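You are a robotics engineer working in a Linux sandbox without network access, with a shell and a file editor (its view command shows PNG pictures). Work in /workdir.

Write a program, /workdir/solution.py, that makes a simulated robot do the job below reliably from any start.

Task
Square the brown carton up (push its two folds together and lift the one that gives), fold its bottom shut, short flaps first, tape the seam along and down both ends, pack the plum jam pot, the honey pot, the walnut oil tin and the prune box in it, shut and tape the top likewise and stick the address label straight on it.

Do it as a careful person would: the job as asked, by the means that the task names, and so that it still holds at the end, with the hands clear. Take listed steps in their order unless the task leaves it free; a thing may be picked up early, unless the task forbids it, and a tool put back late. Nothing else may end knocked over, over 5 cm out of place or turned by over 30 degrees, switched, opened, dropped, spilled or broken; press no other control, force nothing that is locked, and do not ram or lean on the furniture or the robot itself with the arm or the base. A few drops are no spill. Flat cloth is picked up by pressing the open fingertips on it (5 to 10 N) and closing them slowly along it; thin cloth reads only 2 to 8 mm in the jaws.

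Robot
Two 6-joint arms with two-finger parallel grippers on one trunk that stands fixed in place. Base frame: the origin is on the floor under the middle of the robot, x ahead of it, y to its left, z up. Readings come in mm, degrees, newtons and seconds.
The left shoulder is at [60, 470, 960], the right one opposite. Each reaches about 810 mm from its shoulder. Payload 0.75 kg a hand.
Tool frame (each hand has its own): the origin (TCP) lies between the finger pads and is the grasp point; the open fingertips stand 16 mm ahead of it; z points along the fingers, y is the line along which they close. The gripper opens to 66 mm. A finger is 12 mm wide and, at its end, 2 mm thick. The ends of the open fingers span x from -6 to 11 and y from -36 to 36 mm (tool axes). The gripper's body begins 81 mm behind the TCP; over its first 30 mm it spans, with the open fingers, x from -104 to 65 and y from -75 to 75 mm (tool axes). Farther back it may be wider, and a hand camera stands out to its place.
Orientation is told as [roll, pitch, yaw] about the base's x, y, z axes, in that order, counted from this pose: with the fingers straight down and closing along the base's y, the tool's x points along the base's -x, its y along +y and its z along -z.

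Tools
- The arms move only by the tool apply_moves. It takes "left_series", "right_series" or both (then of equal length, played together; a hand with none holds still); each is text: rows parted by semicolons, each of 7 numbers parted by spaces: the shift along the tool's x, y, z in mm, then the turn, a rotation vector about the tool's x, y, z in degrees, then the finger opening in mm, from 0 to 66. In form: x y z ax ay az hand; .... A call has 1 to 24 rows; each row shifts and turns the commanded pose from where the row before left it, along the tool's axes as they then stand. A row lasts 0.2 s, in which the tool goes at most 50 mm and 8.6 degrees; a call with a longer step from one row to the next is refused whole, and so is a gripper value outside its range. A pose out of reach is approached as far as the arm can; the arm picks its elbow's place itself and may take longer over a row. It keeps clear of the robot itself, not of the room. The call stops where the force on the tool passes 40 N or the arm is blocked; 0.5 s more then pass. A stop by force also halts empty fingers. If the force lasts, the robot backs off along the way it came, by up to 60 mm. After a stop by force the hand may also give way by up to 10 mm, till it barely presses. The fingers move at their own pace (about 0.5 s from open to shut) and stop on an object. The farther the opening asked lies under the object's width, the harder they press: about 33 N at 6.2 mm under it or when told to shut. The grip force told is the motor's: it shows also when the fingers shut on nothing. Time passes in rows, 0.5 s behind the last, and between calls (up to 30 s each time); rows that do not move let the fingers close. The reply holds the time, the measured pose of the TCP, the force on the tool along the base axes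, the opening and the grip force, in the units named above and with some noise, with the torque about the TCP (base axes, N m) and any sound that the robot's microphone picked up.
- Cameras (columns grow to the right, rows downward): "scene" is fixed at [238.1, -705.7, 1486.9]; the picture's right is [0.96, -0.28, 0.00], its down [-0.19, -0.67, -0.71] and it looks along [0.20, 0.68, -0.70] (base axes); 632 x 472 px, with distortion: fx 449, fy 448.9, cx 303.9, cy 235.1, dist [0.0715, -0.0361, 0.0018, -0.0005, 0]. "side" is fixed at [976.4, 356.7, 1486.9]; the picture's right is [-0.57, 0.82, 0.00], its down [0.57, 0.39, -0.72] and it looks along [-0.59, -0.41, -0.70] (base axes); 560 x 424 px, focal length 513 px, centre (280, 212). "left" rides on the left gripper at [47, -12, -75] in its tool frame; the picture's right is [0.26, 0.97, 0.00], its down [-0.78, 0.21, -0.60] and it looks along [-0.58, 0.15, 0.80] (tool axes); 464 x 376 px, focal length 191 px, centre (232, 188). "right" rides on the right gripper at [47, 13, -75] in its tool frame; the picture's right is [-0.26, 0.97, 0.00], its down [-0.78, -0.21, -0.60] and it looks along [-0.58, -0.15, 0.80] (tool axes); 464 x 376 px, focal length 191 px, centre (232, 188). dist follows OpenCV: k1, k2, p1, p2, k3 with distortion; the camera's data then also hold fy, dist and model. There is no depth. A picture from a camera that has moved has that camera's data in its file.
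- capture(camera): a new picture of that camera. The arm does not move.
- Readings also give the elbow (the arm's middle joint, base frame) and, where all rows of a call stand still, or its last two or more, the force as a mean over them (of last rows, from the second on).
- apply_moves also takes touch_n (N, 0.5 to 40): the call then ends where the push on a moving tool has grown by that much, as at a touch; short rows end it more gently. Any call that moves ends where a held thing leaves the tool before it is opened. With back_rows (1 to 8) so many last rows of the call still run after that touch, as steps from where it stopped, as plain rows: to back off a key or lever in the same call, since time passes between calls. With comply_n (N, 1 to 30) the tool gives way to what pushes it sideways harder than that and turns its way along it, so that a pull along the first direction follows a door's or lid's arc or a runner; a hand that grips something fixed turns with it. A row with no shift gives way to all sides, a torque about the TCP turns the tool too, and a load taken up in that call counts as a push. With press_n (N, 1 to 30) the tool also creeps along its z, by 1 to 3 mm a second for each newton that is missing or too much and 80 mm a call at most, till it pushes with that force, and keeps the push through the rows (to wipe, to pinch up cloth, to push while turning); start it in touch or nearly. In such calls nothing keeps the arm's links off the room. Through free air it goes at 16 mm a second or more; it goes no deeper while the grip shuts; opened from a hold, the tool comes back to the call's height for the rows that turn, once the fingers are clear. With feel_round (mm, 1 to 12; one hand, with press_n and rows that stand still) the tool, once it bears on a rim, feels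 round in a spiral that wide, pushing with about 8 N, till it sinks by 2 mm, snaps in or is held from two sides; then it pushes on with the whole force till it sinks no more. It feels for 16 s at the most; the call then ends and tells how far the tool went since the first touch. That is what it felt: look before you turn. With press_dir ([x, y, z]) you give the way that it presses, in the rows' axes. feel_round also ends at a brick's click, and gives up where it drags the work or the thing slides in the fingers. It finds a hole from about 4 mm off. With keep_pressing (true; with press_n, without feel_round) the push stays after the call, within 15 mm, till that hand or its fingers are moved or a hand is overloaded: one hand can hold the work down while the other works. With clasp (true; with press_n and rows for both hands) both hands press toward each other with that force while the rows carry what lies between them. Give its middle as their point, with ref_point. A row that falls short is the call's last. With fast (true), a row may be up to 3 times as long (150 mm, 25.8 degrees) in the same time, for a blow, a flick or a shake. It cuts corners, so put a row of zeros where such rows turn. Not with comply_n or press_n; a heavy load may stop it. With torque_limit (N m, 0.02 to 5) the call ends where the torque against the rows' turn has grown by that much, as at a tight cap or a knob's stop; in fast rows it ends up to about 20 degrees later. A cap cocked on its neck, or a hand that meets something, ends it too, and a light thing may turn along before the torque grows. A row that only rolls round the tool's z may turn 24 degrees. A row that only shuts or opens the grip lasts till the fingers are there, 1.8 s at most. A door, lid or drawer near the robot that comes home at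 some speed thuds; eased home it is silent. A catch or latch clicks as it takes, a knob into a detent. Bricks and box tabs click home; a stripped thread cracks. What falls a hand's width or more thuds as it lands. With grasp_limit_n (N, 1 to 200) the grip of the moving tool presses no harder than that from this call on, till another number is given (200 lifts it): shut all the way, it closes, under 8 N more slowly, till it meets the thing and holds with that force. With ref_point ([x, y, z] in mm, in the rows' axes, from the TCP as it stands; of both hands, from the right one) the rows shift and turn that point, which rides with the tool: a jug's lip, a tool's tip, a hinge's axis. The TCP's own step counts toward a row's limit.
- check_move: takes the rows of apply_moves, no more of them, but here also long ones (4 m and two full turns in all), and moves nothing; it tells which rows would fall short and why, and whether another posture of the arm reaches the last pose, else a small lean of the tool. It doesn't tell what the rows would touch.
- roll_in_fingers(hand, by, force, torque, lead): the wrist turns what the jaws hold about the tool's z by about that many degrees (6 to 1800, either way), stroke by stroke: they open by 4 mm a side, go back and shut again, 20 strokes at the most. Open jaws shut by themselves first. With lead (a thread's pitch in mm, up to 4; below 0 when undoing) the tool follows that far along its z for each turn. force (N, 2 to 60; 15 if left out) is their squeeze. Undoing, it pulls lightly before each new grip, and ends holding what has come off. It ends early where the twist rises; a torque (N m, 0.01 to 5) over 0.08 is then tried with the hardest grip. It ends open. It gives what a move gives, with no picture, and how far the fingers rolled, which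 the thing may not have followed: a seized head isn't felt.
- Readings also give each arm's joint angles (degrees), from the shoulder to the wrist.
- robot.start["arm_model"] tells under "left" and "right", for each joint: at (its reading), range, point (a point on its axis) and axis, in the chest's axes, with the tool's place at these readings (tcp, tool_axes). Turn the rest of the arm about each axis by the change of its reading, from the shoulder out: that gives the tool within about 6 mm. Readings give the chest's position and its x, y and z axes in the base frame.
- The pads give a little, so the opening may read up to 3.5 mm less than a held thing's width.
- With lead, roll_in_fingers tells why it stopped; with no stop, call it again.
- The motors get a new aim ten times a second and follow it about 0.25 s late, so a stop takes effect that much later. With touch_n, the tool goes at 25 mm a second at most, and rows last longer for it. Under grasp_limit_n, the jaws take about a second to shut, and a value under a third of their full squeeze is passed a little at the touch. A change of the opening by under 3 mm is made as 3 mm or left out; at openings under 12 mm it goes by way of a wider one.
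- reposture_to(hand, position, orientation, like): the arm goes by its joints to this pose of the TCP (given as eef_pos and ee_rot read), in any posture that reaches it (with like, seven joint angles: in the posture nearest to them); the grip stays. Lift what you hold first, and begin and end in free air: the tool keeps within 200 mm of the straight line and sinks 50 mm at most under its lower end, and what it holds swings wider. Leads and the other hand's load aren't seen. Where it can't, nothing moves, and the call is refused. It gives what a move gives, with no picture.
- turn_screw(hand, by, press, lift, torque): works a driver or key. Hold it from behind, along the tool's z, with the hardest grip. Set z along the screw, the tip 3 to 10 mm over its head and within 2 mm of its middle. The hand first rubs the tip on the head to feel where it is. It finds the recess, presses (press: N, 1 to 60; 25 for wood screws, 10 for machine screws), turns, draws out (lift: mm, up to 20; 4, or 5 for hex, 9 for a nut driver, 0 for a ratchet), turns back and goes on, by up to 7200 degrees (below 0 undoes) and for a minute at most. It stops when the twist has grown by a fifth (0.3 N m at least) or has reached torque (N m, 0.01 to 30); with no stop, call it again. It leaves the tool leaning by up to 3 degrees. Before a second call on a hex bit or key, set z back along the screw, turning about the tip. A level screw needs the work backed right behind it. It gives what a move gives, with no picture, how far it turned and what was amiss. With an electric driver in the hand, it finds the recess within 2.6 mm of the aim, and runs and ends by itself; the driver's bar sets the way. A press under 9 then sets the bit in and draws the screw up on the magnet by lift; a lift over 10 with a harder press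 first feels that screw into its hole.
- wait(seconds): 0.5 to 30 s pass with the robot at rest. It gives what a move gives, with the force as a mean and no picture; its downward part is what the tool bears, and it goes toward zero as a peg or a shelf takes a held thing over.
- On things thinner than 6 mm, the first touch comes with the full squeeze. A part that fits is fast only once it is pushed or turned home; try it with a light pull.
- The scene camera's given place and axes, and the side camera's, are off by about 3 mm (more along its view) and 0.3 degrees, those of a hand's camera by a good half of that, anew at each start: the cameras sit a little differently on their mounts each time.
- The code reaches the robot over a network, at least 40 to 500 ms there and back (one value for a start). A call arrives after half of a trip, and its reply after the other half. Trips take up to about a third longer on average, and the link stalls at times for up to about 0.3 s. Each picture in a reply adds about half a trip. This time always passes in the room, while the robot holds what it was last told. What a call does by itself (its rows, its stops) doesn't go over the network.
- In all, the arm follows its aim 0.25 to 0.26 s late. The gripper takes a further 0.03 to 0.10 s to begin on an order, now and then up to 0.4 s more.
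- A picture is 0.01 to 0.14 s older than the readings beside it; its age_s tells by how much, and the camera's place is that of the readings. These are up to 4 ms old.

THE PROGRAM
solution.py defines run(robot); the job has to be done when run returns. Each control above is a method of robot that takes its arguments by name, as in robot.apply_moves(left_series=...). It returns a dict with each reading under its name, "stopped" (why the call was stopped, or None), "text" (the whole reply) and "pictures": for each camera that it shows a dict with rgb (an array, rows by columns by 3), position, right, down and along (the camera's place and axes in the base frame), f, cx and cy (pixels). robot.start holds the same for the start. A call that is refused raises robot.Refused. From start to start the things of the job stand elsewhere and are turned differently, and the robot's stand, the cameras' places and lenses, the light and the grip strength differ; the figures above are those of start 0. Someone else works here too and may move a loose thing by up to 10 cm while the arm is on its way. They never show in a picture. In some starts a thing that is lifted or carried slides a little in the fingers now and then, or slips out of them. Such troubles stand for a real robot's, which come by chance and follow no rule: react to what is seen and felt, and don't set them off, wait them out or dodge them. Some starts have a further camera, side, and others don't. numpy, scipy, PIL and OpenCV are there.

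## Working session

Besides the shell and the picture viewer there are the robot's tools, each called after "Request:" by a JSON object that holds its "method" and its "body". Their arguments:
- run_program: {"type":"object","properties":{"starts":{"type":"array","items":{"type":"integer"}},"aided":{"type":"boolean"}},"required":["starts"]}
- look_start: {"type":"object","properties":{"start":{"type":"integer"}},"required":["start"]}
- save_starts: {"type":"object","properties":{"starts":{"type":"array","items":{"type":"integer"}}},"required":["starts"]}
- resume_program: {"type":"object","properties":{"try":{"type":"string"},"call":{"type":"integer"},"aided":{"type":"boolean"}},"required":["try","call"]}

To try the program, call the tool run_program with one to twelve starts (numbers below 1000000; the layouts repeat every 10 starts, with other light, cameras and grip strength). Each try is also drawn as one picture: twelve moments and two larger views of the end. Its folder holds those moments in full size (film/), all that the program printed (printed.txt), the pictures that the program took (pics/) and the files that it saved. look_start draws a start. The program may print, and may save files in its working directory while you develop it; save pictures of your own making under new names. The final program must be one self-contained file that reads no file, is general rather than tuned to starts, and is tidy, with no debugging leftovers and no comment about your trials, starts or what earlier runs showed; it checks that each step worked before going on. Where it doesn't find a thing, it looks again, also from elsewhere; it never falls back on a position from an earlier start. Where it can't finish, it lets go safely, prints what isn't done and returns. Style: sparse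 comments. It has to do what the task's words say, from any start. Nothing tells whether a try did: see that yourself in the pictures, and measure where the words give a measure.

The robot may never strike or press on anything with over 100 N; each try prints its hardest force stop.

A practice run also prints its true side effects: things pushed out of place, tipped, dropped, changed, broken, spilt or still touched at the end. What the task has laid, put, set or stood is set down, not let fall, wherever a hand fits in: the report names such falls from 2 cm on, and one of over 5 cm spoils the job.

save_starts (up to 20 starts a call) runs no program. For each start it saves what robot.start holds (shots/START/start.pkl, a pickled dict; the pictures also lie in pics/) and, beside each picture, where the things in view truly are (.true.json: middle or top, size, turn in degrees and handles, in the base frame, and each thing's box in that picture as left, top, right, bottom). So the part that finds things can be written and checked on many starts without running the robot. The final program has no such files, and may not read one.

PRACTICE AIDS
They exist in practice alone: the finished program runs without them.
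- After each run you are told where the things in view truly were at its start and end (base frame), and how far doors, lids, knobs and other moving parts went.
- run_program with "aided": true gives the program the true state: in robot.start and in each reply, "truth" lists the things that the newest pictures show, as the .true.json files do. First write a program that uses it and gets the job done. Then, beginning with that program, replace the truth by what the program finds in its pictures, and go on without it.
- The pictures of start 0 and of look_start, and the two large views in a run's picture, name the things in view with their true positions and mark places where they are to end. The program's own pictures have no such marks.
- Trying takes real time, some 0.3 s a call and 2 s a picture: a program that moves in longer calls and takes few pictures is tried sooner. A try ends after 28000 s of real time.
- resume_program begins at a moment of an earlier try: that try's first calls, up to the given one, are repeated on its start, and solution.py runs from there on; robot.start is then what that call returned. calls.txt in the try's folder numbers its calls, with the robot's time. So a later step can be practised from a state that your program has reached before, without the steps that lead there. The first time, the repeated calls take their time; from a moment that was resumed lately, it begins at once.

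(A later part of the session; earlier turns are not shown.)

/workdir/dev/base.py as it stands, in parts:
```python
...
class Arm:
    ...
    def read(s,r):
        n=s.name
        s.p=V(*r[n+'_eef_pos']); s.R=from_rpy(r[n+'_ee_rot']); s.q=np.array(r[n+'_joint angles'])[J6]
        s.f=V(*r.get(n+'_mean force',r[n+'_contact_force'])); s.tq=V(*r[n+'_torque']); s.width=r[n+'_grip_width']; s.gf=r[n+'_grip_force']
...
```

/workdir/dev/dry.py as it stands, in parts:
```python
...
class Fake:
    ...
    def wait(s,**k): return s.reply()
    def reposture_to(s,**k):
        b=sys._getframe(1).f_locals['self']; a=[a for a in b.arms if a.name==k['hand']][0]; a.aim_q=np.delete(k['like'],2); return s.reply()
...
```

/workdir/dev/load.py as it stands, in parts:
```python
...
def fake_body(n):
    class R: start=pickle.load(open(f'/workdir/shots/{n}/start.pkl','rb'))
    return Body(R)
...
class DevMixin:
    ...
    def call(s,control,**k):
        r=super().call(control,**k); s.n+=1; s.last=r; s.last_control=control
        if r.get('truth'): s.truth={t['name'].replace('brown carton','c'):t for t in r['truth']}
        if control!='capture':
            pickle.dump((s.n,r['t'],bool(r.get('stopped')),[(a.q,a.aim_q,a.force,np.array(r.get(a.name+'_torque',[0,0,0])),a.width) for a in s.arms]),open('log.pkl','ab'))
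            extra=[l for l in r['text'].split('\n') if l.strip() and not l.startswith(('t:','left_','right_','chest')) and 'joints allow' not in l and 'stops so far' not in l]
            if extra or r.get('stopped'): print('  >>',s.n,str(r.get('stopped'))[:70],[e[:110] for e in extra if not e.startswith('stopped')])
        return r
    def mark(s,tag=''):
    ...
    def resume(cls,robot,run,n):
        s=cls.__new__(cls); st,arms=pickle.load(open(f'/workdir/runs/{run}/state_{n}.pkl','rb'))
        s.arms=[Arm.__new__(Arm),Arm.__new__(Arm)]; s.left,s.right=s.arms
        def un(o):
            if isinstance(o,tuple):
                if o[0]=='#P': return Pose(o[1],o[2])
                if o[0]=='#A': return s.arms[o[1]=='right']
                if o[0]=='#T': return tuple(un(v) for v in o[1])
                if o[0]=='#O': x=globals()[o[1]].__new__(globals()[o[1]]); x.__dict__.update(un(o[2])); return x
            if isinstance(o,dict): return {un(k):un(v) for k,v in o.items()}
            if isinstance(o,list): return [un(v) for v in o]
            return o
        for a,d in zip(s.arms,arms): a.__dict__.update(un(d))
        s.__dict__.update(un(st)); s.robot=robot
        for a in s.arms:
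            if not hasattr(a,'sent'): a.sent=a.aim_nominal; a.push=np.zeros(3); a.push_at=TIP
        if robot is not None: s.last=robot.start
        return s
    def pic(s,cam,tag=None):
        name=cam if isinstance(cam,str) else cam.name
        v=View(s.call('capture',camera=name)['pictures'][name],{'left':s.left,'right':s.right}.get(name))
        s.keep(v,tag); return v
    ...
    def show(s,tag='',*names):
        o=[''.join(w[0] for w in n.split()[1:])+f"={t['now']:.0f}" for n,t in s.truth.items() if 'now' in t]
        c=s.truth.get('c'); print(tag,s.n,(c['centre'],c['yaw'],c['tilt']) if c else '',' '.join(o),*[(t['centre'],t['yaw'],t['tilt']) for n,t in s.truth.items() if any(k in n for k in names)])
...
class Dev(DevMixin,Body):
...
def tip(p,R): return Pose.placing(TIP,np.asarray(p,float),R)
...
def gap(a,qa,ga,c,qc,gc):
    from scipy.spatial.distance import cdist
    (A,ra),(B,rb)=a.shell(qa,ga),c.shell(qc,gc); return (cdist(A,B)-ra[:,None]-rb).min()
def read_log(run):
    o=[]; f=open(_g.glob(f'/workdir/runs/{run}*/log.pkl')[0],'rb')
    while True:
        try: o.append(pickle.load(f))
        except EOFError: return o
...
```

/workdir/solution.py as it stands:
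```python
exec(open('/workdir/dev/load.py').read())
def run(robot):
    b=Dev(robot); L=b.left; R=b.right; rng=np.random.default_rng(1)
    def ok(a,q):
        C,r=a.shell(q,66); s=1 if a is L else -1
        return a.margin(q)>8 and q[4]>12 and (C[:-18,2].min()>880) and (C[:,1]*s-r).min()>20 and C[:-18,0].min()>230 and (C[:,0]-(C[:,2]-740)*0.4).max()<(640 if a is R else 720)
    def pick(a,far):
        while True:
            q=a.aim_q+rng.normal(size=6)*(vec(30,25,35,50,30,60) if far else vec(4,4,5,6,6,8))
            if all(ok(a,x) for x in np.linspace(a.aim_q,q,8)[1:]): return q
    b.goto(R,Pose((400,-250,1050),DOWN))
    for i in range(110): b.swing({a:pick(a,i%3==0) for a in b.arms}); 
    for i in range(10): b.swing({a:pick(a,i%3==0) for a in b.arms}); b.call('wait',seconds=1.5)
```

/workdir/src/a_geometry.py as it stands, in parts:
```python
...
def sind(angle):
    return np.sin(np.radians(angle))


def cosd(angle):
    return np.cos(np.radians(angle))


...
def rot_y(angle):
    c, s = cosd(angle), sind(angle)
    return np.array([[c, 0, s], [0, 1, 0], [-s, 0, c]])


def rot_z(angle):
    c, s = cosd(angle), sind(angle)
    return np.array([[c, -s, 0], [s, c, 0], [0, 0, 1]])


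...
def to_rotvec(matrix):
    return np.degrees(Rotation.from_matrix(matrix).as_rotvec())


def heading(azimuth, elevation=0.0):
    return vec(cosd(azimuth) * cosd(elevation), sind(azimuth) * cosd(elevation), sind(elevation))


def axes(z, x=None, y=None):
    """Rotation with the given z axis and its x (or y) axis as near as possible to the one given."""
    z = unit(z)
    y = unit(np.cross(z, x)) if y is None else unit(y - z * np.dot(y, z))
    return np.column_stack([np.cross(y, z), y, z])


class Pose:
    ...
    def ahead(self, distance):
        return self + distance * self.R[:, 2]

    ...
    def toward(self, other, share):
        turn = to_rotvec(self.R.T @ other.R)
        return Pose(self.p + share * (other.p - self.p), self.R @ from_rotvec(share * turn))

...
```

```bash
cd /workdir; for r in 022 023 027; do echo "== $r"; cat runs/${r}_start3/solution.py; cat runs/${r}_start3/printed.txt | cut -c1-200 | tail -40; done
```

```text
== 022
exec(open('/workdir/dev/load.py').read())
def run(robot):
    b=Dev.fresh(robot,3); L=b.left; R=b.right
    def snap(t,cam='side'): b.pic(cam); b.show(t)
    hold=vec(482,-62,752)
    def RS(f,a=0): return rot_y(f)@rot_z(a)@axes(X,x=-Y)
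    def low(g): return vec(2.5,g/2+1,16)
    def sp(x,z,y=-92,g=66): return Pose.placing(low(g),vec(x,y,z),RS(38))
    RL=axes(heading(-75,-50),x=Z)
    b.goto(R,sp(320,860)); b.goto(L,tip(hold+80*Z,RL)); b.move(L,(tip(hold+15*Z,RL),0)); b.move(L,tip(hold-2*Z,RL),speed=5); P0=L.aim
    for k in range(4): b.bear_down(L,7)
    snap('hold'); b.st(L)
    b.move(R,sp(330,760),speed=15); b.move(R,sp(335,744),speed=5,rest=1); b.settle({R:sp(335,744)}); print(R.pose@low(66))
    b.move(R,R.aim+20*X,speed=4,rest=2); print(R.pose@low(66))
    cx=b.truth['c']['centre'][0]-50.5; dy=b.truth['c']['centre'][1]-35
    def arc(a,r,g=66,y=-92,f=38,t=0): return Pose.placing(low(g),vec(cx-r*cosd(a),y+dy,748+r*sind(a)),RS(f,t))
    b.lead({R:[arc(4,68),arc(10,63),arc(18,56),arc(26,50),arc(34,47),arc(38,46),arc(38,46)]}); print(R.pose@low(66),R.force); snap('a40',R)
    P=R.aim
    b.move(R,[(P@Pose((0,k*8,0)),66-16*k) for k in (1,2,3)]+[(P@Pose((0,31,0)),0)],speed=4,rest=3); b.st(R); snap('grip',R); b.mark('grip')
    b.move(L,P0,speed=8); b.move(L,P0+vec(0,0,25),speed=10); b.move(L,P0+vec(-20,170,120)); snap('unheld')
    cx=b.truth['c']['centre'][0]-50.5; dy=b.truth['c']['centre'][1]-35
    def flap(a,th=2,r=46,y=-92,t=0): return tip(vec(cx-r*cosd(a),y+dy+150*(1-cosd(th)),746+150*sind(th)+r*sind(a)),RS(a,t))
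    b.lead({R:[flap(a) for a in (50,60,70,80,90,95,95)]}); b.st(R); snap('a95')
    b.lead({R:[flap(a) for a in (80,65,62)]}); snap('a62')
    b.set_grip(R,40); b.move(R,R.aim.ahead(-55),speed=10); snap('free'); b.mark('free')
hold 9 ([477.0, 30.0, 742.0], -90.0, 0) bw=178 rw=2 btf=0 bbf=0 lw=2 ftf=0 fbf=0 rtf=-0 rbf=-0
   l [483.  -52.7 764.7] e [ 10.3 -10.1  32.1] de [-2.  -1.9 -0. ] f [ 2.8 -1.8 19.2] w 0.0 q [ 46  61  56  37  32 120]
[335.2 -92.3 743. ]
[352.6 -91.3 744.6]
[392.8 -98.3 777.9] [ -2.4   5.6 -12.5]
a40 23 ([483.0, 39.0, 742.0], -83.0, 0) bbf=-29 bw=178 rbf=-0 rw=2 btf=-0 lw=2 ftf=1 fbf=0 rtf=0
   r [392.2 -97.4 804.6] e [-7.6  3.7 -2.1] de [-1.5  0.9  1.8] f [-2.7  0.7 -0.3] w 3.1 q [ 65  36 106 -80  45  39]
grip 25 ([481.0, 38.0, 744.0], -82.0, 2) bbf=-40 bw=178 rbf=-0 rw=2 btf=-2 lw=2 ftf=2 fbf=0 rtf=2
MARK grip 26
unheld 30 ([494.0, 35.0, 752.0], -84.0, 5) bbf=-33 rbf=-0 bw=178 lw=2 lbf=0 fbf=0 rw=2 ltf=-1 ftf=2
   r [452.5 -85.  823.3] e [ 5.4 15.6 34.1] de [ 2.8 -2.7  2.1] f [ 6.8  7.6 28.2] w 4.8 q [ 43  48  60   4  71 -48]
a95 38 ([504.0, 44.0, 745.0], -86.0, 2) bbf=-80 bw=178 rbf=0 rw=2 lw=2 lbf=0 fbf=0 btf=-1 rtf=1
a62 42 ([510.0, 39.0, 745.0], -89.0, 2) bbf=-48 rbf=0 bw=178 rw=2 lbf=0 fbf=0 lw=2 ltf=-1 btf=-1
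free 45 ([510.0, 40.0, 742.0], -89.0, 0) bbf=-41 rbf=0 lbf=0 lw=2 bw=178 fbf=0 rw=2 ltf=-1 ftf=-0
MARK free 46
== 023
exec(open('/workdir/dev/load.py').read())
def run(robot):
    b=Dev.resume(robot,'022_start3',46); L=b.left; R=b.right
    def snap(t,cam='side'): b.pic(cam); b.show(t)
    def RS(f,a=0): return rot_y(f)@rot_z(a)@axes(X,x=-Y)
    def K():
        c=b.truth['c']; return Pose(vec(*c['centre'][:2],742),rot_z(c['yaw']+90))@Pose((-50.5,0,0))
    def flap(k,a,th=2,r=42,y=-200,t=0): return k@tip(vec(-r*cosd(a),y+150*(1-cosd(th)),3.7+150*sind(th)+r*sind(a)),RS(a,t))
    k=K(); G=flap(k,41)
    b.move(R,(G.ahead(-55),30)); b.move(R,G,speed=10); b.settle({R:G}); b.set_grip(R,0); b.st(R); snap('grip')
    k=Pose((405,30,742))
    b.move(R,flap(k,41),speed=10); b.settle({R:flap(k,41)}); snap('dragged')
    b.move(R,flap(k,90),turn=4); b.settle({R:flap(k,90)}); b.st(R); snap('90')
    b.call('wait',seconds=20); b.st(R); snap('90w')
    b.move(R,flap(k,55),turn=4); b.set_grip(R,30); b.call('wait',seconds=1); snap('rel'); b.call('wait',seconds=20); snap('relw')
    k=K(); G=flap(k,52); b.move(R,G); b.set_grip(R,0)
    RP=axes(heading(-8,-41),x=Y); RP=axes(heading(-8,-41),x=-Y); pin=k@vec(-50,-65,2)
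    b.goto(L,tip(pin+vec(-70,60,110),RP)); b.move(L,tip(pin+vec(-40,10,30),RP),speed=15);  b.move(L,tip(pin+vec(0,0,6),RP),speed=8); b.settle({L:tip(pin+vec(0,0,6),RP)}); b.move(L,L.aim-6*Z,speed=4); b.press({L:-15*Z},rest=1); print(L.pose@TIP,pin); b.st(L); snap('pin'); b.mark('pin')
    b.lead({R:[flap(k,52,t) for t in (6,12,20,30,40,50)]},limit=25); b.st(R); snap('t50')
    b.lead({R:[flap(k,52,t) for t in (60,70,80,90,100,110,116,116)]}); b.st(R); print(L.pose@TIP); snap('t116'); b.mark('t116')
    b.move(R,[flap(k,52,t) for t in (105,95,90,80)],speed=8); b.st(R); snap('t80')
    b.set_grip(R,40); b.move(R,R.aim.ahead(-60),speed=10); snap('free'); b.mark('free')
   r [ 419.6 -158.3  788. ] e [-0.5  1.3  2.8] de [ 0.  -0.1  0.2] f [-4.2 -4.6  4.8] w 2.4 q [ 56  34 115 -93  38  49]
grip 51 ([510.0, 40.0, 742.0], -89.0, 0) rbf=0 bbf=-41 rw=2 bw=178 lbf=0 lw=2 fbf=0 rtf=1
dragged 56 ([455.0, 28.0, 742.0], -90.0, 0) rbf=0 bbf=-41 rw=2 bw=178 lw=2 ltf=-1 lbf=0 ftf=0 rtf=1
   r [ 405.9 -167.1  809. ] e [1.9 4.9 7. ] de [ 0.6 -0.5  0.4] f [1.3 2.3 3.9] w 2.7 q [ 41  32  93   0  53 -47]
90 60 ([458.0, 31.0, 747.0], -89.0, 2) bbf=-85 rbf=0 rw=2 bw=178 lw=2 rtf=1 lbf=0 ltf=-1 btf=-1
   r [ 404.9 -168.7  806.2] e [0.8 3.3 4.1] de [ 0.4 -0.2  0.3] f [0.7 1.  3.5] w 2.7 q [ 41  32  93   0  53 -47]
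90w 62 ([458.0, 29.0, 746.0], -90.0, 2) bbf=-86 rbf=0 rw=2 bw=178 lw=2 rtf=1 lbf=0 btf=-1 ltf=-1
rel 66 ([453.0, 32.0, 742.0], -89.0, 0) bbf=-49 rbf=0 rw=2 bw=178 lw=2 ltf=-1 lbf=0 rtf=1 ftf=1
relw 68 ([453.0, 32.0, 742.0], -89.0, 0) bbf=-49 rbf=0 rw=2 bw=178 lw=2 ltf=-1 lbf=0 rtf=1 ftf=1
  >> 74 None ["left hand out of reach, approached as far as the arm can: row 5 (row 5: the arm would meet the robot's body; s"]
[352.1 -31.7 742.4] [353.6 -34.7 744. ]
   l [340.6 -27.6 753. ] e [ -6.6  -0.1 -15.1] de [ 0.9  1.3 -0.3] f [ 1.3 -2.3 13.1] w 0.0 q [  75   54   78  -69   50 -153]
pin 81 ([455.0, 31.0, 742.0], -89.0, 0) bbf=-52 rbf=0 fbf=-0 lbf=0 rw=3 bw=177 lw=3 rtf=1
MARK pin 82
   r [ 367.9 -111.1  910.9] e [-4.8 -1.8 -6.9] de [-0.4  0.9  0. ] f [-2.  -4.5 -8.2] w 2.4 q [ 63  18 104 -45  48   2]
t50 89 ([455.0, 29.0, 743.0], -89.0, 0) bbf=-54 fbf=-0 bw=130 rbf=0 lbf=0 rw=50 lw=50 btf=-1 rtf=1
   r [365.   50.4 927.8] e [-8.3  5.   9.8] de [ 0.6 -0.3  0.6] f [-4.5 -5.4  6.1] w 2.4 q [ 71  44  56 -38  68  -8]
[351.1 -32.5 742.5]
t116 98 ([455.0, 29.0, 742.0], -89.0, 0) bbf=-51 fbf=-0 rbf=-7 bw=64 rw=116 lbf=0 btf=-1 lw=116 rtf=1
MARK t116 99
   r [365.5 -38.8 941. ] e [-2.6  4.2  1.9] de [-0.1 -0.2  0.4] f [ 2.8 11.   3.6] w 2.7 q [ 67  26  85 -41  58  -3]
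t80 101 ([455.0, 29.0, 742.0], -89.0, 0) bbf=-50 fbf=-0 rbf=1 bw=99 rw=81 lbf=0 btf=-1 lw=81 ftf=1
free 104 ([455.0, 29.0, 742.0], -89.0, 0) fbf=-0 bbf=-49 rbf=1 lbf=0 rw=61 bw=119 lw=61 ftf=1 rtf=1
MARK free 105
== 027
exec(open('/workdir/dev/load.py').read())
import re
def run(robot):
    b=Dev.resume(robot,'023_start3',105); L=b.left; R=b.right
    def snap(t,cam='scene'): b.pic(cam); b.show(t)
    def RS(f,a=0): return rot_y(f)@rot_z(a)@axes(X,x=-Y)
    def flap(k,a,th=2,r=42,y=-200,t=0): return k@tip(vec(-r*cosd(a),y+150*(1-cosd(th)),3.7*(th<20)+150*sind(th)+r*sind(a)),RS(a,t))
    def probe(a,P,d,n=20):
        if getattr(robot,'dry',0): return
        ps=[P+k*d for k in range(n)]; S=a.sent; rows=[]; q=a.aim_q; qs=[]
        for p in ps:
            q=a.joints_for(p,q)
            if q is None: break
            st=S.inv@a.nominal(q); S=a.nominal(q); rows.append(' '.join('%.2f'%v for v in (*st.p,*to_rotvec(st.R),a.grip))); qs.append(q)
        r=robot.check_move(**{a.name+'_series':'; '.join(rows)}); b.n+=1; m=re.search(r'row (\d+)',r['text'])
        if not m or 'body' not in r['text']: print('none',r['text'][:200]); return
        q=qs[int(m.group(1))-1]; C,rad=a.shell(q,a.grip); C=(a.base.inv@C)[:-18]; w=a.links(q)[1]
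        dist=norm(np.maximum(np.c_[C[:,0]-170,C[:,2]-833,793-C[:,2]],0))
        print('row',m.group(1),'wrist',w,'nearest',C[dist.argmin()],dist.min().round())
    k=Pose((405,29,742)); G=flap(k,50,61)
    b.move(R,G.ahead(-55)); b.move(R,G,speed=10); b.settle({R:G}); b.set_grip(R,0)
    RP=axes(heading(-8,-41),x=-Y); pin=vec(372,-62,744)
    b.press({L:0*Z}); b.move(L,L.aim+14*Z,speed=8)
    for z,Rm in [(744,RP),(764,RP),(790,RP),(820,RP),(764,axes(heading(-30,-41),x=-Y)),(764,axes(heading(-8,-25),x=-Z)),(800,axes(heading(-8,-10),x=-Z)),(850,axes(heading(-8,0),x=-Z))]: probe(L,tip(vec(400,-40,z),Rm),-6*X,24)
    k=Pose((422,-10,742)); b.follow({R:flap(k,50,61),L:tip(pin+14*Z,RP)},speed=10); b.settle({R:flap(k,50,61)}); snap('shifted')
    b.move(L,tip(pin,RP),speed=5); b.press({L:-12*Z})
    b.move(R,[flap(k,50,t) for t in (70,80,90,102)],speed=10,rest=1); b.press({R:-4*Z}); b.st(R); snap('t100'); b.mark('t100')
    b.press({L:0*Z}); b.move(L,[tip(pin+vec(0,0,10),RP),tip(pin+vec(-38,10,25),RP)],speed=8); snap('back'); b.move(L,[tip(pin+vec(-45,150,60),axes(heading(-30,-45),x=-Y)),tip(pin+vec(-50,280,180),axes(heading(-30,-50),x=-Y))]); snap('unpinned')
    def sh(t): return -Y*max(0,t-135)*2
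    b.move(R,[flap(k,50,t) for t in (110,120,130)],speed=10,rest=1); b.st(R); snap('t130')
    b.move(R,[flap(k,50,t)+sh(t) for t in (135,142,150,156,162,162)],speed=8,rest=2); b.st(R); b.call('wait',seconds=2); snap('t162'); b.mark('t162')
    b.press({R:0*Z}); b.move(R,[flap(k,50,t)+sh(162) for t in (150,135,120,105,90)],speed=10,rest=1); b.st(R); snap('t90')
    b.set_grip(R,40); b.move(R,R.aim.ahead(-60),speed=10); snap('free'); b.mark('free')
shifted 118 ([467.0, -7.0, 744.0], -90.0, 1) bbf=-48 fbf=3 bw=122 rbf=1 rw=58 lbf=-1 lw=58 btf=-1 rtf=1
   r [384.  -28.2 933.1] e [-0.7 -1.8 -0.1] de [-0.4  0.6 -0.2] f [ -4.6 -11.2   1. ] w 2.4 q [ 66  30  80 -42  60  -3]
t100 123 ([469.0, -11.0, 742.0], -90.0, 0) bbf=-50 fbf=-0 rbf=1 bw=79 rw=101 btf=-1 lbf=-1 lw=101 ftf=1
MARK t100 124
back 127 ([457.0, 17.0, 743.0], -91.0, 1) bbf=-47 fbf=4 rbf=1 bw=86 rw=94 btf=-1 lbf=-1 lw=94 ftf=1
Traceback (most recent call last):
  File "solution.py", line 28, in run
    b.press({L:0*Z}); b.move(L,[tip(pin+vec(0,0,10),RP),tip(pin+vec(-38,10,25),RP)],speed=8); snap('back'); b.move(L,[tip(pin+vec(-45,150,60),axes(heading(-30,-45),x=-Y)),tip(pin+vec(-50,280,180),axes
                                                                                                            ~~~~~~^^^^^^^^^^^^^^^^^^^^^^^^^^^^^^^^^^^^^^^^^^^^^^^^^^^^^^^^^^^^^^^^^^^^^^^^^^^^^^^^^^^^^^
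  File "/workdir/src/b_arm.py", line 189, in move
    return self.follow({arm: route}, **options)
           ~~~~~~~~~~~^^^^^^^^^^^^^^^^^^^^^^^^^
  File "/workdir/src/b_arm.py", line 184, in follow
    raise Failure(f'the {arm.name} hand cannot reach {np.round(goal.p)}')
<run_path>.Failure: the left hand cannot reach [314. 226. 936.]
```

View /workdir/runs/023_start3/film.png

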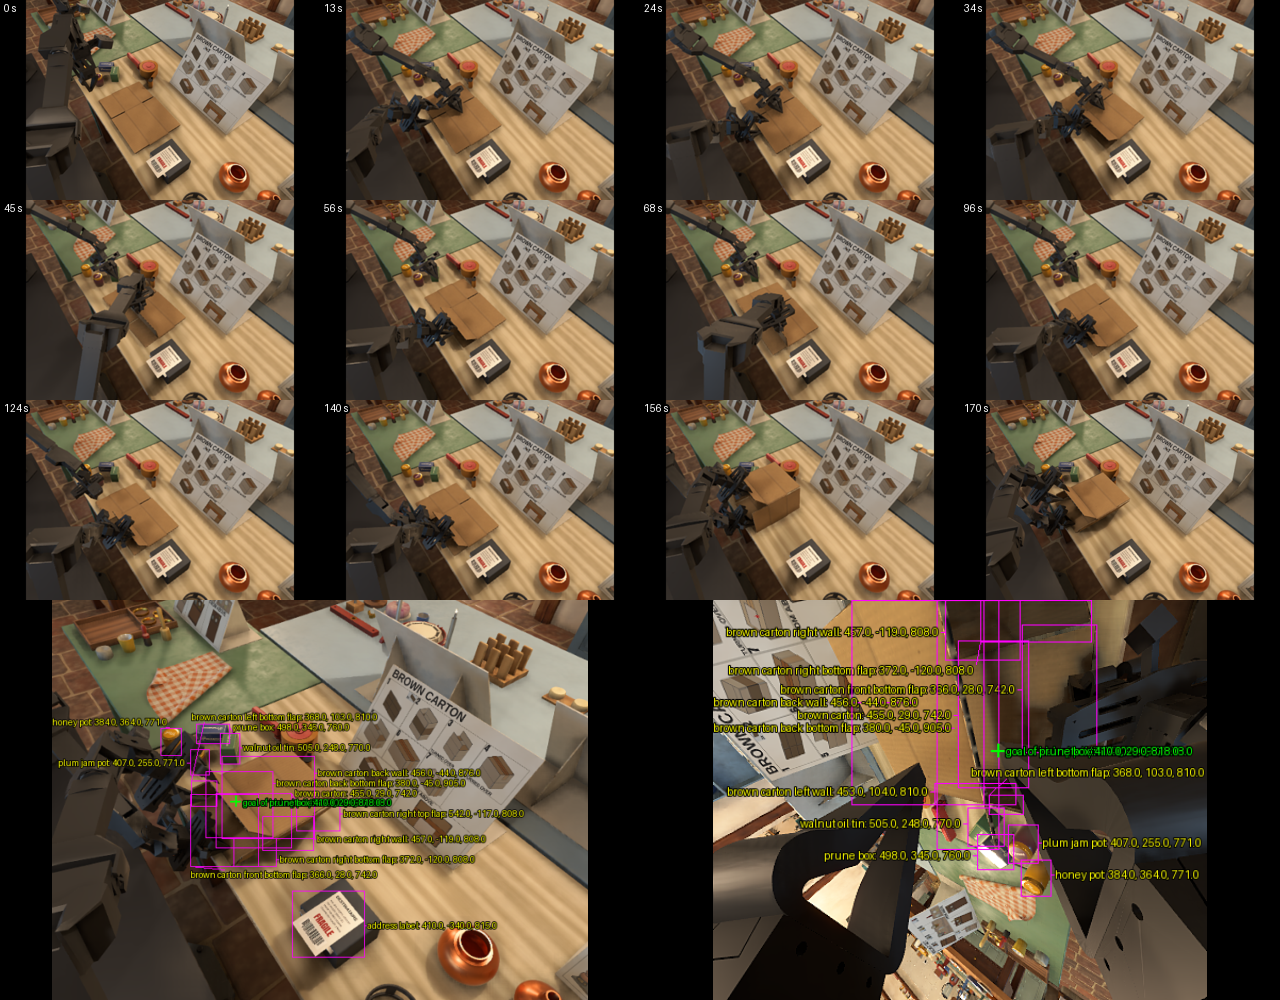

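```bash
cd /workdir; cat > tmp/fit.py <<'E'
exec(open('/workdir/dev/load.py').read())
np.set_printoptions(precision=2,suppress=True,linewidth=200)
for st in (3,14,7):
    b=fake_body(st); log=read_log(f'028_start{st}')
    for k,a in enumerate(b.arms):
        Q=np.array([l[3][k][0] for l in log]); A=np.array([l[3][k][1] for l in log])
        dA=np.diff(A,axis=0); dQ=np.diff(Q,axis=0); Q=Q[1:]; A=A[1:]; E=Q-A
        small=(np.abs(dA).max(1)<16)&(np.abs(dA).max(1)>0)
        rad=[]
        for q in Q:
            e,w,t=a.links(q); u=heading(a.sign*q[0]); rad.append([(e-a.shoulder)@u/300,(w-e)@u/300,(t.p-w)@u/200])
        rad=np.array(rad); g1=0.55*rad[:,0]+0.35*rad[:,1]+0.2*rad[:,2]; g2=0.35*rad[:,1]+0.2*rad[:,2]
        out=[]
        for j in range(6):
            m=small&(np.abs(dQ[:,j])>0.8); s=np.sign(dQ[m,j]); g=(g1 if j==1 else g2)[m]
            M=np.c_[np.ones(m.sum()),g-g.mean(),-s,-s*(g-g.mean())] if j in(1,2) else np.c_[np.ones(m.sum()),-s]
            c=np.linalg.lstsq(M,E[m,j],rcond=None)[0]; out.append(f'{c} {np.std(E[m,j]-M@c):.2f}'+(f' g{g.mean():.2f}' if j in (1,2) else ''))
        print(st,a.name[0],' | '.join(out))
E
python tmp/fit.py
```

```text
3 l [-0.12  0.01] 0.38 | [1.14 1.57 0.81 1.5 ] 0.77 g0.68 | [-0.86 10.46  0.12  4.13] 1.12 g0.37 | [0.83 0.28] 0.58 | [-0.21  0.22] 0.58 | [-0.6   0.27] 0.63
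3 r [-0.66  0.06] 0.48 | [0.22 1.54 0.68 0.45] 0.60 g0.57 | [ 1.02 -1.18  0.26 -0.42] 0.79 g0.41 | [1.32 0.24] 1.24 | [-0.11  0.13] 0.71 | [-0.44  0.23] 1.30
14 l [-0.16  0.02] 0.32 | [0.46 1.81 0.62 1.25] 0.26 g0.54 | [0.22 0.79 0.52 1.65] 0.44 g0.40 | [0.6  0.26] 0.54 | [0.17 0.26] 0.25 | [-0.21  0.2 ] 0.43
14 r [-0.55 -0.03] 0.64 | [0.71 2.28 0.58 0.47] 0.52 g0.68 | [ 0.28 -0.38  0.51 -3.17] 0.86 g0.39 | [1.06 0.14] 0.68 | [0.17 0.24] 0.31 | [-0.12  0.23] 0.59
7 l [-0.31 -0.03] 0.43 | [0.62 2.09 0.67 0.17] 0.31 g0.65 | [-0.05  1.17  0.47 -0.09] 0.58 g0.38 | [0.78 0.28] 0.54 | [0.09 0.26] 0.38 | [-0.01  0.1 ] 0.34
7 r [-0.42  0.11] 0.44 | [0.61 2.25 0.67 1.09] 0.34 g0.62 | [ 0.68 -0.64  0.61 -0.96] 0.42 g0.38 | [0.86 0.27] 0.43 | [0.37 0.3 ] 0.32 | [-0.09  0.2 ] 0.48
```

```bash
cd /workdir; python - <<'E'
s=open('src/b_arm.py').read()
old=s[s.index("    def rows(self, steps):"):s.index("class Body:")]
new='''    def sag(self, q):
        """How far weight and friction leave the joints from their aim."""
        elbow, wrist, tool = self.links(q)
        outward = heading(self.sign * q[0])
        load = (0.55 * (elbow - self.shoulder) + 0.35 * (wrist - elbow) + 0.3 * (tool.p - wrist)) @ outward / 300
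        friction = vec(0, 0.2 + 0.85 * abs(load), 0.42, 0.2, 0.2, 0.15)
        return vec(0, 1.7 * load - 0.45, 0.25, 0, 0, 0) - friction * self.slip

    def commands(self, steps):
        """Nominal poses and grips to command for these steps, after the present one."""
        commands = [(self.sent, self.grip)]
        for q, self.grip, self.push in steps:
            self.slip = np.clip(self.slip + np.clip((q - self.aim_q) / 0.15, -1, 1), -1, 1)
            self.aim_q = q
            commands.append((self.nominal(q + self.strain(q, self.push) - self.sag(q)), self.grip))
        return commands

    def row(self, pose, grip):
        step = self.sent.inv @ pose
        six = np.round(np.r_[step.p, to_rotvec(step.R)], 3)
        self.sent = self.sent @ Pose.small(six)
        return ' '.join(f'{value:.3f}' for value in (*six, grip))


'''
s=s.replace(old,new)
s=s.replace("self.aim_q, self.sent, self.push = self.q.copy(), self.reading, np.zeros(3)","self.aim_q, self.sent, self.push, self.slip = self.q.copy(), self.reading, np.zeros(3), np.zeros(6)")
old=s[s.index("        for first in range(0, len(next(iter(paths.values()))), 24):"):s.index("            if reply['stopped'] or 'out of reach'")]
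new='''        commands = {arm: arm.commands(path) for arm, path in paths.items()}
        rows = {arm: [] for arm in paths}
        for legs in zip(*[zip(own, own[1:]) for own in commands.values()]):
            parts = int((np.array([start.gap(goal) for (start, _), (goal, _) in legs]) / (48, 8.3)).max()) + 1
            for arm, ((start, _), (goal, grip)) in zip(paths, legs):
                rows[arm] += [arm.row(start.toward(goal, k / parts), grip) for k in range(1, parts + 1)]
        for first in range(0, max(map(len, rows.values())), 24):
            series = {f'{arm.name}_series': '; '.join(own[first:first + 24]) for arm, own in rows.items()}
            reply = self.call('apply_moves', **series, **options)
'''
s=s.replace(old,new)
old=s[s.index("        steps = 1\n        while True:"):s.index("    def reposture")]
new='''        steps = int(max(np.abs((q - arm.aim_q) / (4, 4, 4, 6, 6, 7)).max() for arm, q in goals.items())) + 1
        return self.play({arm: [(q, arm.grip, arm.push) for q in np.linspace(arm.aim_q, goal, steps + 1)[1:]]
                          for arm, goal in goals.items()})

'''
s=s.replace(old,new)
open('src/b_arm.py','w').write(s)
s=open('dev/load.py').read()
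s=s.replace("        if robot is not None: s.last=robot.start","            if not hasattr(a,'slip'): a.slip=np.zeros(6)\n        if robot is not None: s.last=robot.start")
open('dev/load.py','w').write(s)
E
python - <<'E'
exec(open('/workdir/dev/load.py').read())
for f in ['runs/023_start3/v0098.pkl','runs/027_start3/v0123.pkl']:
    v=pickle.load(open('/workdir/'+f,'rb'))
    for n,t in v['truth'].items():
        if n.startswith('c'): print(n,{k:t[k] for k in t if k in('centre','pivot','axis','now','top','size','yaw','tilt')})
    print()
E
cat > solution.py <<'E'
exec(open('/workdir/dev/load.py').read())
def run(robot):
    b=Dev.resume(robot,'027_start3',124); L=b.left; R=b.right
    def snap(t,cam='scene'): b.pic(cam); b.show(t)
    def RS(f,a=0): return rot_y(f)@rot_z(a)@axes(X,x=-Y)
    def flap(k,a,th=2,r=42,y=-200,t=0): return k@tip(vec(-r*cosd(a),y+150*(1-cosd(th)),3.7*(th<20)+150*sind(th)+r*sind(a)),RS(a,t))
    RP=axes(heading(-8,-41),x=-Y); pin=vec(364,-68,744); k=Pose((420,-11,742))
    b.move(R,[(flap(k,50,t),0,-9*Z) for t in (108,118)],speed=8,rest=1); b.st(R); snap('t118')
    b.press({L:0*Z}); b.move(L,[tip(pin+vec(0,0,12),RP),tip(pin+vec(-30,8,30),RP)],speed=8); b.st(L); snap('back')
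    b.move(L,[tip(vec(325,130,790),axes(heading(-8,-45),x=-Y)),tip(vec(320,230,900),axes(heading(-20,-50),x=vec(0,-1,-1)))]); b.st(L); snap('unpinned'); b.mark('unpinned')
    def sh(t): return -Y*max(0,t-130)*2
    b.move(R,[(flap(k,50,t)+sh(t),0,-6*Z) for t in (130,140,150)],speed=8,rest=2); b.st(R); snap('t150'); b.mark('t150')
    b.move(R,[(flap(k,50,t)+sh(150),0,0*Z) for t in (135,120,105,90)],speed=10,rest=1); b.st(R); snap('t90')
    b.set_grip(R,40); b.move(R,R.aim.ahead(-60),speed=10); snap('free'); b.mark('free')
E
python dev/dry.py
```

```text
c {'centre': [455.0, 29.0, 742.0], 'size': [220.0, 101.0, 4.0], 'yaw': -89.0, 'tilt': 0}
c inside {'top': [410.0, 29.0, 819.0], 'size': [208.0, 138.0], 'yaw': -89.0}
c back bottom flap {'centre': [379.0, 94.0, 910.0], 'axis': [0.02, -1.0, 0.0], 'pivot': [403.0, 94.0, 880.0], 'now': -51.4}
c front bottom flap {'centre': [366.0, 28.0, 742.0], 'axis': [-0.02, 1.0, 0.0], 'pivot': [404.0, 29.0, 742.0], 'now': -0.1}
c right bottom flap {'centre': [372.0, -55.0, 814.0], 'axis': [0.01, -0.44, -0.9], 'pivot': [409.0, -50.0, 812.0], 'now': -7.4}
c back wall {'centre': [454.0, 95.0, 880.0], 'axis': [-1.0, -0.02, 0.0], 'pivot': [456.0, -15.0, 878.0], 'now': 64.0}
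c right wall {'centre': [456.0, -49.0, 812.0], 'axis': [-1.0, -0.02, 0.0], 'pivot': [457.0, -81.0, 743.0], 'now': 116.0}
c left bottom flap {'centre': [367.0, 173.0, 810.0], 'axis': [-0.01, 0.44, 0.9], 'pivot': [405.0, 173.0, 810.0], 'now': 0.0}
c back top flap {'centre': [542.0, 97.0, 881.0], 'axis': [-0.02, 1.0, 0.0], 'pivot': [504.0, 96.0, 880.0], 'now': -1.0}
c left wall {'centre': [452.0, 174.0, 810.0], 'axis': [-1.0, -0.02, 0.0], 'pivot': [452.0, 205.0, 878.0], 'now': 116.0}
c right top flap {'centre': [541.0, -47.0, 811.0], 'axis': [-0.01, 0.44, 0.9], 'pivot': [503.0, -48.0, 812.0], 'now': 1.2}

c {'centre': [469.0, -11.0, 742.0], 'size': [220.0, 101.0, 4.0], 'yaw': -90.0, 'tilt': 0}
c inside {'top': [424.0, -11.0, 818.0], 'size': [208.0, 138.0], 'yaw': -90.0}
c back bottom flap {'centre': [394.0, 18.0, 922.0], 'axis': [0.0, -1.0, 0.0], 'pivot': [418.0, 18.0, 893.0], 'now': -50.4}
c front bottom flap {'centre': [380.0, -11.0, 742.0], 'axis': [0.0, 1.0, 0.0], 'pivot': [418.0, -11.0, 742.0], 'now': -0.0}
c right bottom flap {'centre': [384.0, -107.0, 817.0], 'axis': [0.0, -0.19, -0.98], 'pivot': [422.0, -108.0, 817.0], 'now': 1.0}
c back wall {'centre': [469.0, 18.0, 893.0], 'axis': [-1.0, 0.0, 0.0], 'pivot': [469.0, -92.0, 891.0], 'now': 79.0}
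c right wall {'centre': [469.0, -108.0, 818.0], 'axis': [-1.0, 0.0, 0.0], 'pivot': [469.0, -121.0, 743.0], 'now': 101.0}
c back top flap {'centre': [558.0, 18.0, 893.0], 'axis': [0.0, 1.0, 0.0], 'pivot': [520.0, 18.0, 893.0], 'now': -0.9}
c left bottom flap {'centre': [384.0, 116.0, 817.0], 'axis': [0.0, 0.19, 0.98], 'pivot': [422.0, 116.0, 817.0], 'now': -1.2}
c left wall {'centre': [469.0, 115.0, 817.0], 'axis': [-1.0, 0.0, 0.0], 'pivot': [469.0, 128.0, 891.0], 'now': 101.0}
c front top flap {'centre': [558.0, -11.0, 743.0], 'axis': [0.0, -1.0, 0.0], 'pivot': [520.0, -11.0, 742.0], 'now': 1.3}
call 125 gap 30 palm [  5. 187.] margin [10. 32.] q4 [53, 62]
call 127 gap 30 palm [  5. 187.] margin [10. 32.] q4 [53, 62]
Traceback (most recent call last):
  File "/workdir/dev/dry.py", line 31, in <module>
    runpy.run_path('/workdir/solution.py')['run'](Fake(int(sys.argv[1]) if len(sys.argv)>1 else 3))
    ~~~~~~~~~~~~~~~~~~~~~~~~~~~~~~~~~~~~~~~~~~~~~^^^^^^^^^^^^^^^^^^^^^^^^^^^^^^^^^^^^^^^^^^^^^^^^^^
  File "/workdir/solution.py", line 10, in run
    b.move(L,[tip(vec(325,130,790),axes(heading(-8,-45),x=-Y)),tip(vec(320,230,900),axes(heading(-20,-50),x=vec(0,-1,-1)))]); b.st(L); snap('unpinned'); b.mark('unpinned')
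    ~~~~~~^^^^^^^^^^^^^^^^^^^^^^^^^^^^^^^^^^^^^^^^^^^^^^^^^^^^^^^^^^^^^^^^^^^^^^^^^^^^^^^^^^^^^^^^^^^^^^^^^^^^^^^^^^^^^^^^^^
  File "/workdir/src/b_arm.py", line 209, in move
    return self.follow({arm: route}, **options)
           ~~~~~~~~~~~^^^^^^^^^^^^^^^^^^^^^^^^^
  File "/workdir/src/b_arm.py", line 204, in follow
    raise Failure(f'the {arm.name} hand cannot reach {np.round(goal.p)}')
<run_path>.Failure: the left hand cannot reach [312. 235. 913.]
```

```bash
cd /workdir; cat > tmp/t.py <<'E'
exec(open('/workdir/dev/load.py').read())
b=Dev.resume(None,'027_start3',124); L=b.left
for P in [tip(vec(325,130,790),axes(heading(-8,-45),x=-Y)),tip(vec(325,130,790),axes(heading(-25,-45),x=-Y))]+[tip(vec(320,230,900),axes(heading(az,-50),x=vec(0,-1,k))) for az in(-20,-40) for k in (-1,0,1)]:
    print([q.round() for q in L.nominal_solutions(P)])
E
python tmp/t.py
```

```text
[array([  70.,   26.,  124.,  -84.,   39., -129.]), array([ 70.,  26., 124.,  96., -39.,  51.])]
[array([  65.,   23.,  131., -112.,   29., -106.]), array([ 65.,  23., 131.,  68., -29.,  74.])]
[array([ 55., -10., 142., -59.,  26., 153.]), array([ 55., -10., 142., 121., -26., -27.])]
[array([  56.,  -10.,  142.,  -60.,   26., -169.]), array([ 56., -10., 142., 120., -26.,  11.])]
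[array([  56.,  -10.,  142.,  -60.,   26., -140.]), array([ 56., -10., 142., 120., -26.,  40.])]
[array([ 44., -13., 145., -17.,   9.,  98.]), array([ 44., -13., 145., 163.,  -9., -82.])]
[array([ 44., -13., 145., -18.,   8., 143.]), array([ 44., -13., 145., 162.,  -8., -37.])]
[array([ 44., -13., 145., -19.,   8., 168.]), array([ 44., -13., 145., 161.,  -8., -12.])]
```

```bash
cd /workdir; python - <<'E'
s=open('solution.py').read()
s=s.replace("b.move(L,[tip(vec(325,130,790),axes(heading(-8,-45),x=-Y)),tip(vec(320,230,900),axes(heading(-20,-50),x=vec(0,-1,-1)))]);","b.move(L,[tip(vec(325,130,790),axes(heading(-8,-45),x=-Y)),tip(vec(325,240,900),axes(heading(-10,-55),x=vec(0,-1,1)))]);")
open('solution.py','w').write(s)
E
python dev/dry.py
```

```text
dry okcall 125 gap 30 palm [  5. 187.] margin [10. 32.] q4 [53, 62]
call 127 gap 30 palm [  5. 187.] margin [10. 32.] q4 [53, 62]
```

Request:
{"method": "resume_program", "body": {"try": "027_start3", "call": 124, "aided": true}}

```text
start 3: the program ran to its end; ended at 215 s after 17 calls; force stops 0; side effects: none; picture: runs/029_start3/film.png
truly, at the start (base frame, mm): brown carton middle [473.0, 35.0, 742.0], turned -90.0 degrees; plum jam pot middle [407.0, 255.0, 771.0], turned -152.0 degrees; brown carton inside top [428.0, 35.0, 818.0], turned -90.0 degrees; honey pot middle [384.0, 364.0, 771.0], turned 133.0 degrees; walnut oil tin middle [505.0, 248.0, 770.0], turned 145.0 degrees; prune box middle [498.0, 345.0, 760.0], turned 54.0 degrees; address label middle [410.0, -340.0, 815.0], turned -90.0 degrees; brown carton back bottom flap middle [384.0, -115.0, 751.0], turned to 0.0 degrees (shut 90.0, open 0.0); brown carton left bottom flap middle [388.0, 70.0, 748.0],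 turned to 0.0 degrees (shut 90.0, open 0.0); brown carton right bottom flap middle [388.0, -150.0, 744.0], turned to -0.0 degrees (shut 90.0, open 0.0); brown carton front bottom flap middle [384.0, 35.0, 742.0], turned to 0.0 degrees (shut 90.0, open 0.0); brown carton left wall middle [473.0, 70.0, 748.0], turned to 2.0 degrees (shut 90.0, open 0.0); brown carton back wall middle [473.0, -115.0, 751.0], turned to 178.0 degrees (shut 90.0, open 0.0); brown carton right wall middle [473.0, -150.0, 744.0], turned to 2.0 degrees (shut 90.0, open 0.0); brown carton left top flap middle [558.0, 70.0, 748.0], turned to 0.0 degrees (shut 90.0, open 0.0); red tape gun middle [677.0, 211.0, 769.0], turned -90.0 degrees
truly, at the end (base frame, mm): brown carton middle [450.0, 21.0, 742.0], turned -88.0 degrees; plum jam pot middle [431.0, 356.0, 771.0], turned -169.0 degrees; brown carton inside top [406.0, 19.0, 818.0], turned -88.0 degrees; honey pot middle [382.0, 374.0, 771.0], turned 144.0 degrees; walnut oil tin middle [502.0, 369.0, 770.0], turned 180.0 degrees; prune box middle [497.0, 437.0, 760.0], turned 91.0 degrees; address label middle [410.0, -340.0, 815.0], turned -90.0 degrees; brown carton back bottom flap middle [378.0, -82.0, 886.0], turned to -47.0 degrees (shut 90.0, open 0.0); brown carton back wall middle [455.0, -79.0, 858.0], turned to 131.5 degrees (shut 90.0, open 0.0); brown carton left bottom flap middle [363.0, 79.0, 802.0], turned to -1.1 degrees (shut 90.0, open 0.0); brown carton right bottom flap middle [372.0, -144.0, 798.0], turned to -1.4 degrees (shut 90.0, open 0.0); brown carton right wall middle [457.0, -140.0, 799.0], turned to 48.5 degrees (shut 90.0, open 0.0); brown carton left wall middle [448.0, 82.0, 801.0], turned to 48.5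 degrees (shut 90.0, open 0.0); brown carton back top flap middle [543.0, -75.0, 859.0], turned to -0.9 degrees (shut 90.0, open 0.0); brown carton front bottom flap middle [362.0, 17.0, 742.0], turned to 0.2 degrees (shut 90.0, open 0.0); brown carton right top flap middle [542.0, -136.0, 799.0], turned to 0.9 degrees (shut 90.0, open 0.0)
truly, parts that move: brown carton back bottom flap turns from 90 (shut) to 0 (open) degrees: 0 at the start, -50.7 to 0 on the way, -47 at the end; brown carton left bottom flap turns from 90 (shut) to 0 (open) degrees: 0 at the start, -1.2 to 0 on the way, -1.1 at the end; brown carton right bottom flap turns from 90 (shut) to 0 (open) degrees: -0 at the start, -2.5 to 1.1 on the way, -1.4 at the end; brown carton front bottom flap turns from 90 (shut) to 0 (open) degrees: 0 at the start, -0.4 to 9.3 on the way, 0.2 at the end; brown carton left wall turns from 90 (shut) to 0 (open) degrees: 2 at the start, 2 to 120.4 on the way, 48.5 at the end; brown carton back wall turns from 90 (shut) to 0 (open) degrees: 178 at the start, 59.6 to 178 on the way, 131.5 at the end; brown carton right wall turns from 90 (shut) to 0 (open) degrees: 2 at the start, 2 to 120.4 on the way, 48.5 at the end; brown carton left top flap turns from 90 (shut) to 0 (open) degrees: 0 at the start, 0 to 0 on the way, 0 at the end
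   r [382.   12.  918.3] e [-0.8  0.1 -0.6] de [-0.1  0.9 -0.4] f [ -3.5 -10.5   4.1] w 2.7 q [ 68  38  68 -41  63  -4]
t118 126 ([469.0, -11.0, 742.0], -90.0, 1) bbf=-50 fbf=1 rbf=1 bw=63 rw=117 lbf=-1 btf=-1 lw=117 rtf=1
   l [324.5 -58.1 773.2] e [  2.2  -2.3 -11.1] de [-0.3  0.8 -0. ] f [  9.7 -24.5 -17.1] w 0.0 q [  77   55   70  -65   54 -157]
back 129 ([440.0, -5.0, 746.0], -91.0, 4) bbf=-44 rbf=-2 fbf=9 bw=60 rw=120 lbf=-1 lw=120 btf=-1 rtf=-0
   l [313.1 235.4 906.9] e [-2.  -8.4 -5.3] de [-0.6  0.2 -1.2] f [ 4.8 -7.2 -3.5] w 0.0 q [  56   -6  136  -51   34 -153]
unpinned 131 ([462.0, 152.0, 750.0], -92.0, 4) bbf=-48 rbf=-1 bw=130 lbf=-1 rw=50 fbf=-0 btf=-1 lw=50 rtf=1
MARK unpinned 132
   r [379.7  30.8 857.9] e [-3.  -0.6 -3.5] de [ 0.2  1.1 -0.8] f [-0.1  0.7  4.7] w 2.4 q [ 69  46  65 -42  60   1]
t150 134 ([470.0, 208.0, 742.0], -92.0, 0) bbf=-51 rbf=-1 bw=151 rw=29 lbf=-1 fbf=0 btf=-1 rtf=1 lw=29
MARK t150 135
   r [380.6 -96.5 939.5] e [-2.1  2.   3.1] de [ 0.1 -0.2  0.1] f [ 5.4 13.3 -4.2] w 2.4 q [ 63  18  98 -46  52   1]
t90 137 ([445.0, 27.0, 760.0], -90.0, 9) bbf=-41 rbf=-1 bw=120 rw=60 lbf=-1 btf=-1 rtf=1 fbf=0 lw=60
free 140 ([450.0, 21.0, 742.0], -88.0, 0) bbf=-47 bw=132 lbf=-1 rbf=-1 rw=48 lw=48 btf=-1 fbf=0 rtf=1
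MARK free 141
```

```bash
cd /workdir; ls runs/029_start3/pics; python dev/mont.py 029_start3 3 0.9; python - <<'E'
exec(open('/workdir/dev/load.py').read())
for l in read_log('029'): print(l[0],[( (x[0]-x[1]).round(1),x[2]) for x in l[3]])
E
```

```text
155_scene.json
155_scene.png
158_scene.json
158_scene.png
160_scene.json
160_scene.png
163_scene.json
163_scene.png
166_scene.json
166_scene.png
169_scene.json
169_scene.png
6
125 [(array([ 0.9,  0.8, -1.6,  0.7,  0.1, -0.2]), array([-0.3,  1.1, 19.4])), (array([-0.1,  0.3, -0.9,  1.2,  0.8, -0.7]), array([ -3.5, -10.5,   4.1]))]
127 [(array([ 0.8,  0.8, -1.8,  1.2,  0.1, -0.8]), array([-0.3, -2.6, -1.3])), (array([-0. ,  0.3, -0.9,  1.3,  0.8, -0.8]), array([-2.8, -9.8,  5.3]))]
128 [(array([-0.4,  1.6, -1.3,  0.5, -1. , -0.1]), array([  9.7, -24.5, -17.1])), (array([ 2. ,  0.3, -1.6,  1.4,  0.8,  0.2]), array([-2.5,  5.9,  9.6]))]
130 [(array([ 0.8,  1.3, -0.1, -1. , -1.5,  1.3]), array([ 4.8, -7.2, -3.5])), (array([-0.7,  0.8, -1.1,  2.2,  1. , -0.5]), array([ 1.8, -0.1,  2.8]))]
132 [(array([ 0.8,  1.2, -0. , -0.7, -1.5,  1.2]), array([ 5.4, -7.5, -4.6])), (array([-0. ,  0.8, -1.1,  2.2,  1. , -0.5]), array([ 0.3, -0.3,  2.6]))]
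133 [(array([ 0.8,  1.2,  0.1, -0.6, -1.4,  1.2]), array([ 4.7, -6.6, -4.5])), (array([ 0. ,  0.2, -0.3,  1.3,  0.4,  0.2]), array([-0.1,  0.7,  4.7]))]
135 [(array([ 0.8,  1.1,  0.1, -0.6, -1.4,  1.2]), array([ 4.4, -6.2, -4.4])), (array([-0.1,  0.2, -0.3,  1.2,  0.4,  0.2]), array([-0. ,  0.8,  4.7]))]
136 [(array([ 0.7,  1.1,  0.1, -0.6, -1.4,  1.2]), array([ 2.8, -4.5, -4.3])), (array([ 0.4, -0.2, -0.2,  0.1,  0.4,  0. ]), array([ 5.4, 13.3, -4.2]))]
138 [(array([ 0.7,  1.1,  0.2, -0.6, -1.4,  1.2]), array([ 3.3, -4.7, -3.8])), (array([ 0.3, -0.4, -0.2,  0.2,  0.1,  0. ]), array([ 5. , 11.5, -3.4]))]
139 [(array([ 0.7,  1. ,  0.2, -0.6, -1.4,  1.2]), array([ 3.4, -4.2, -2.8])), (array([-0.1, -0.3, -0.8,  0.4,  0.5, -0.6]), array([ 1.1,  1.8, -6.3]))]
141 [(array([ 0.7,  1. ,  0.2, -0.6, -1.4,  1.2]), array([ 2.9, -4.5, -3.7])), (array([-0.1, -0.4, -0.8,  0.4,  0.6, -0.6]), array([ 2.1,  3.4, -5.6]))]
```

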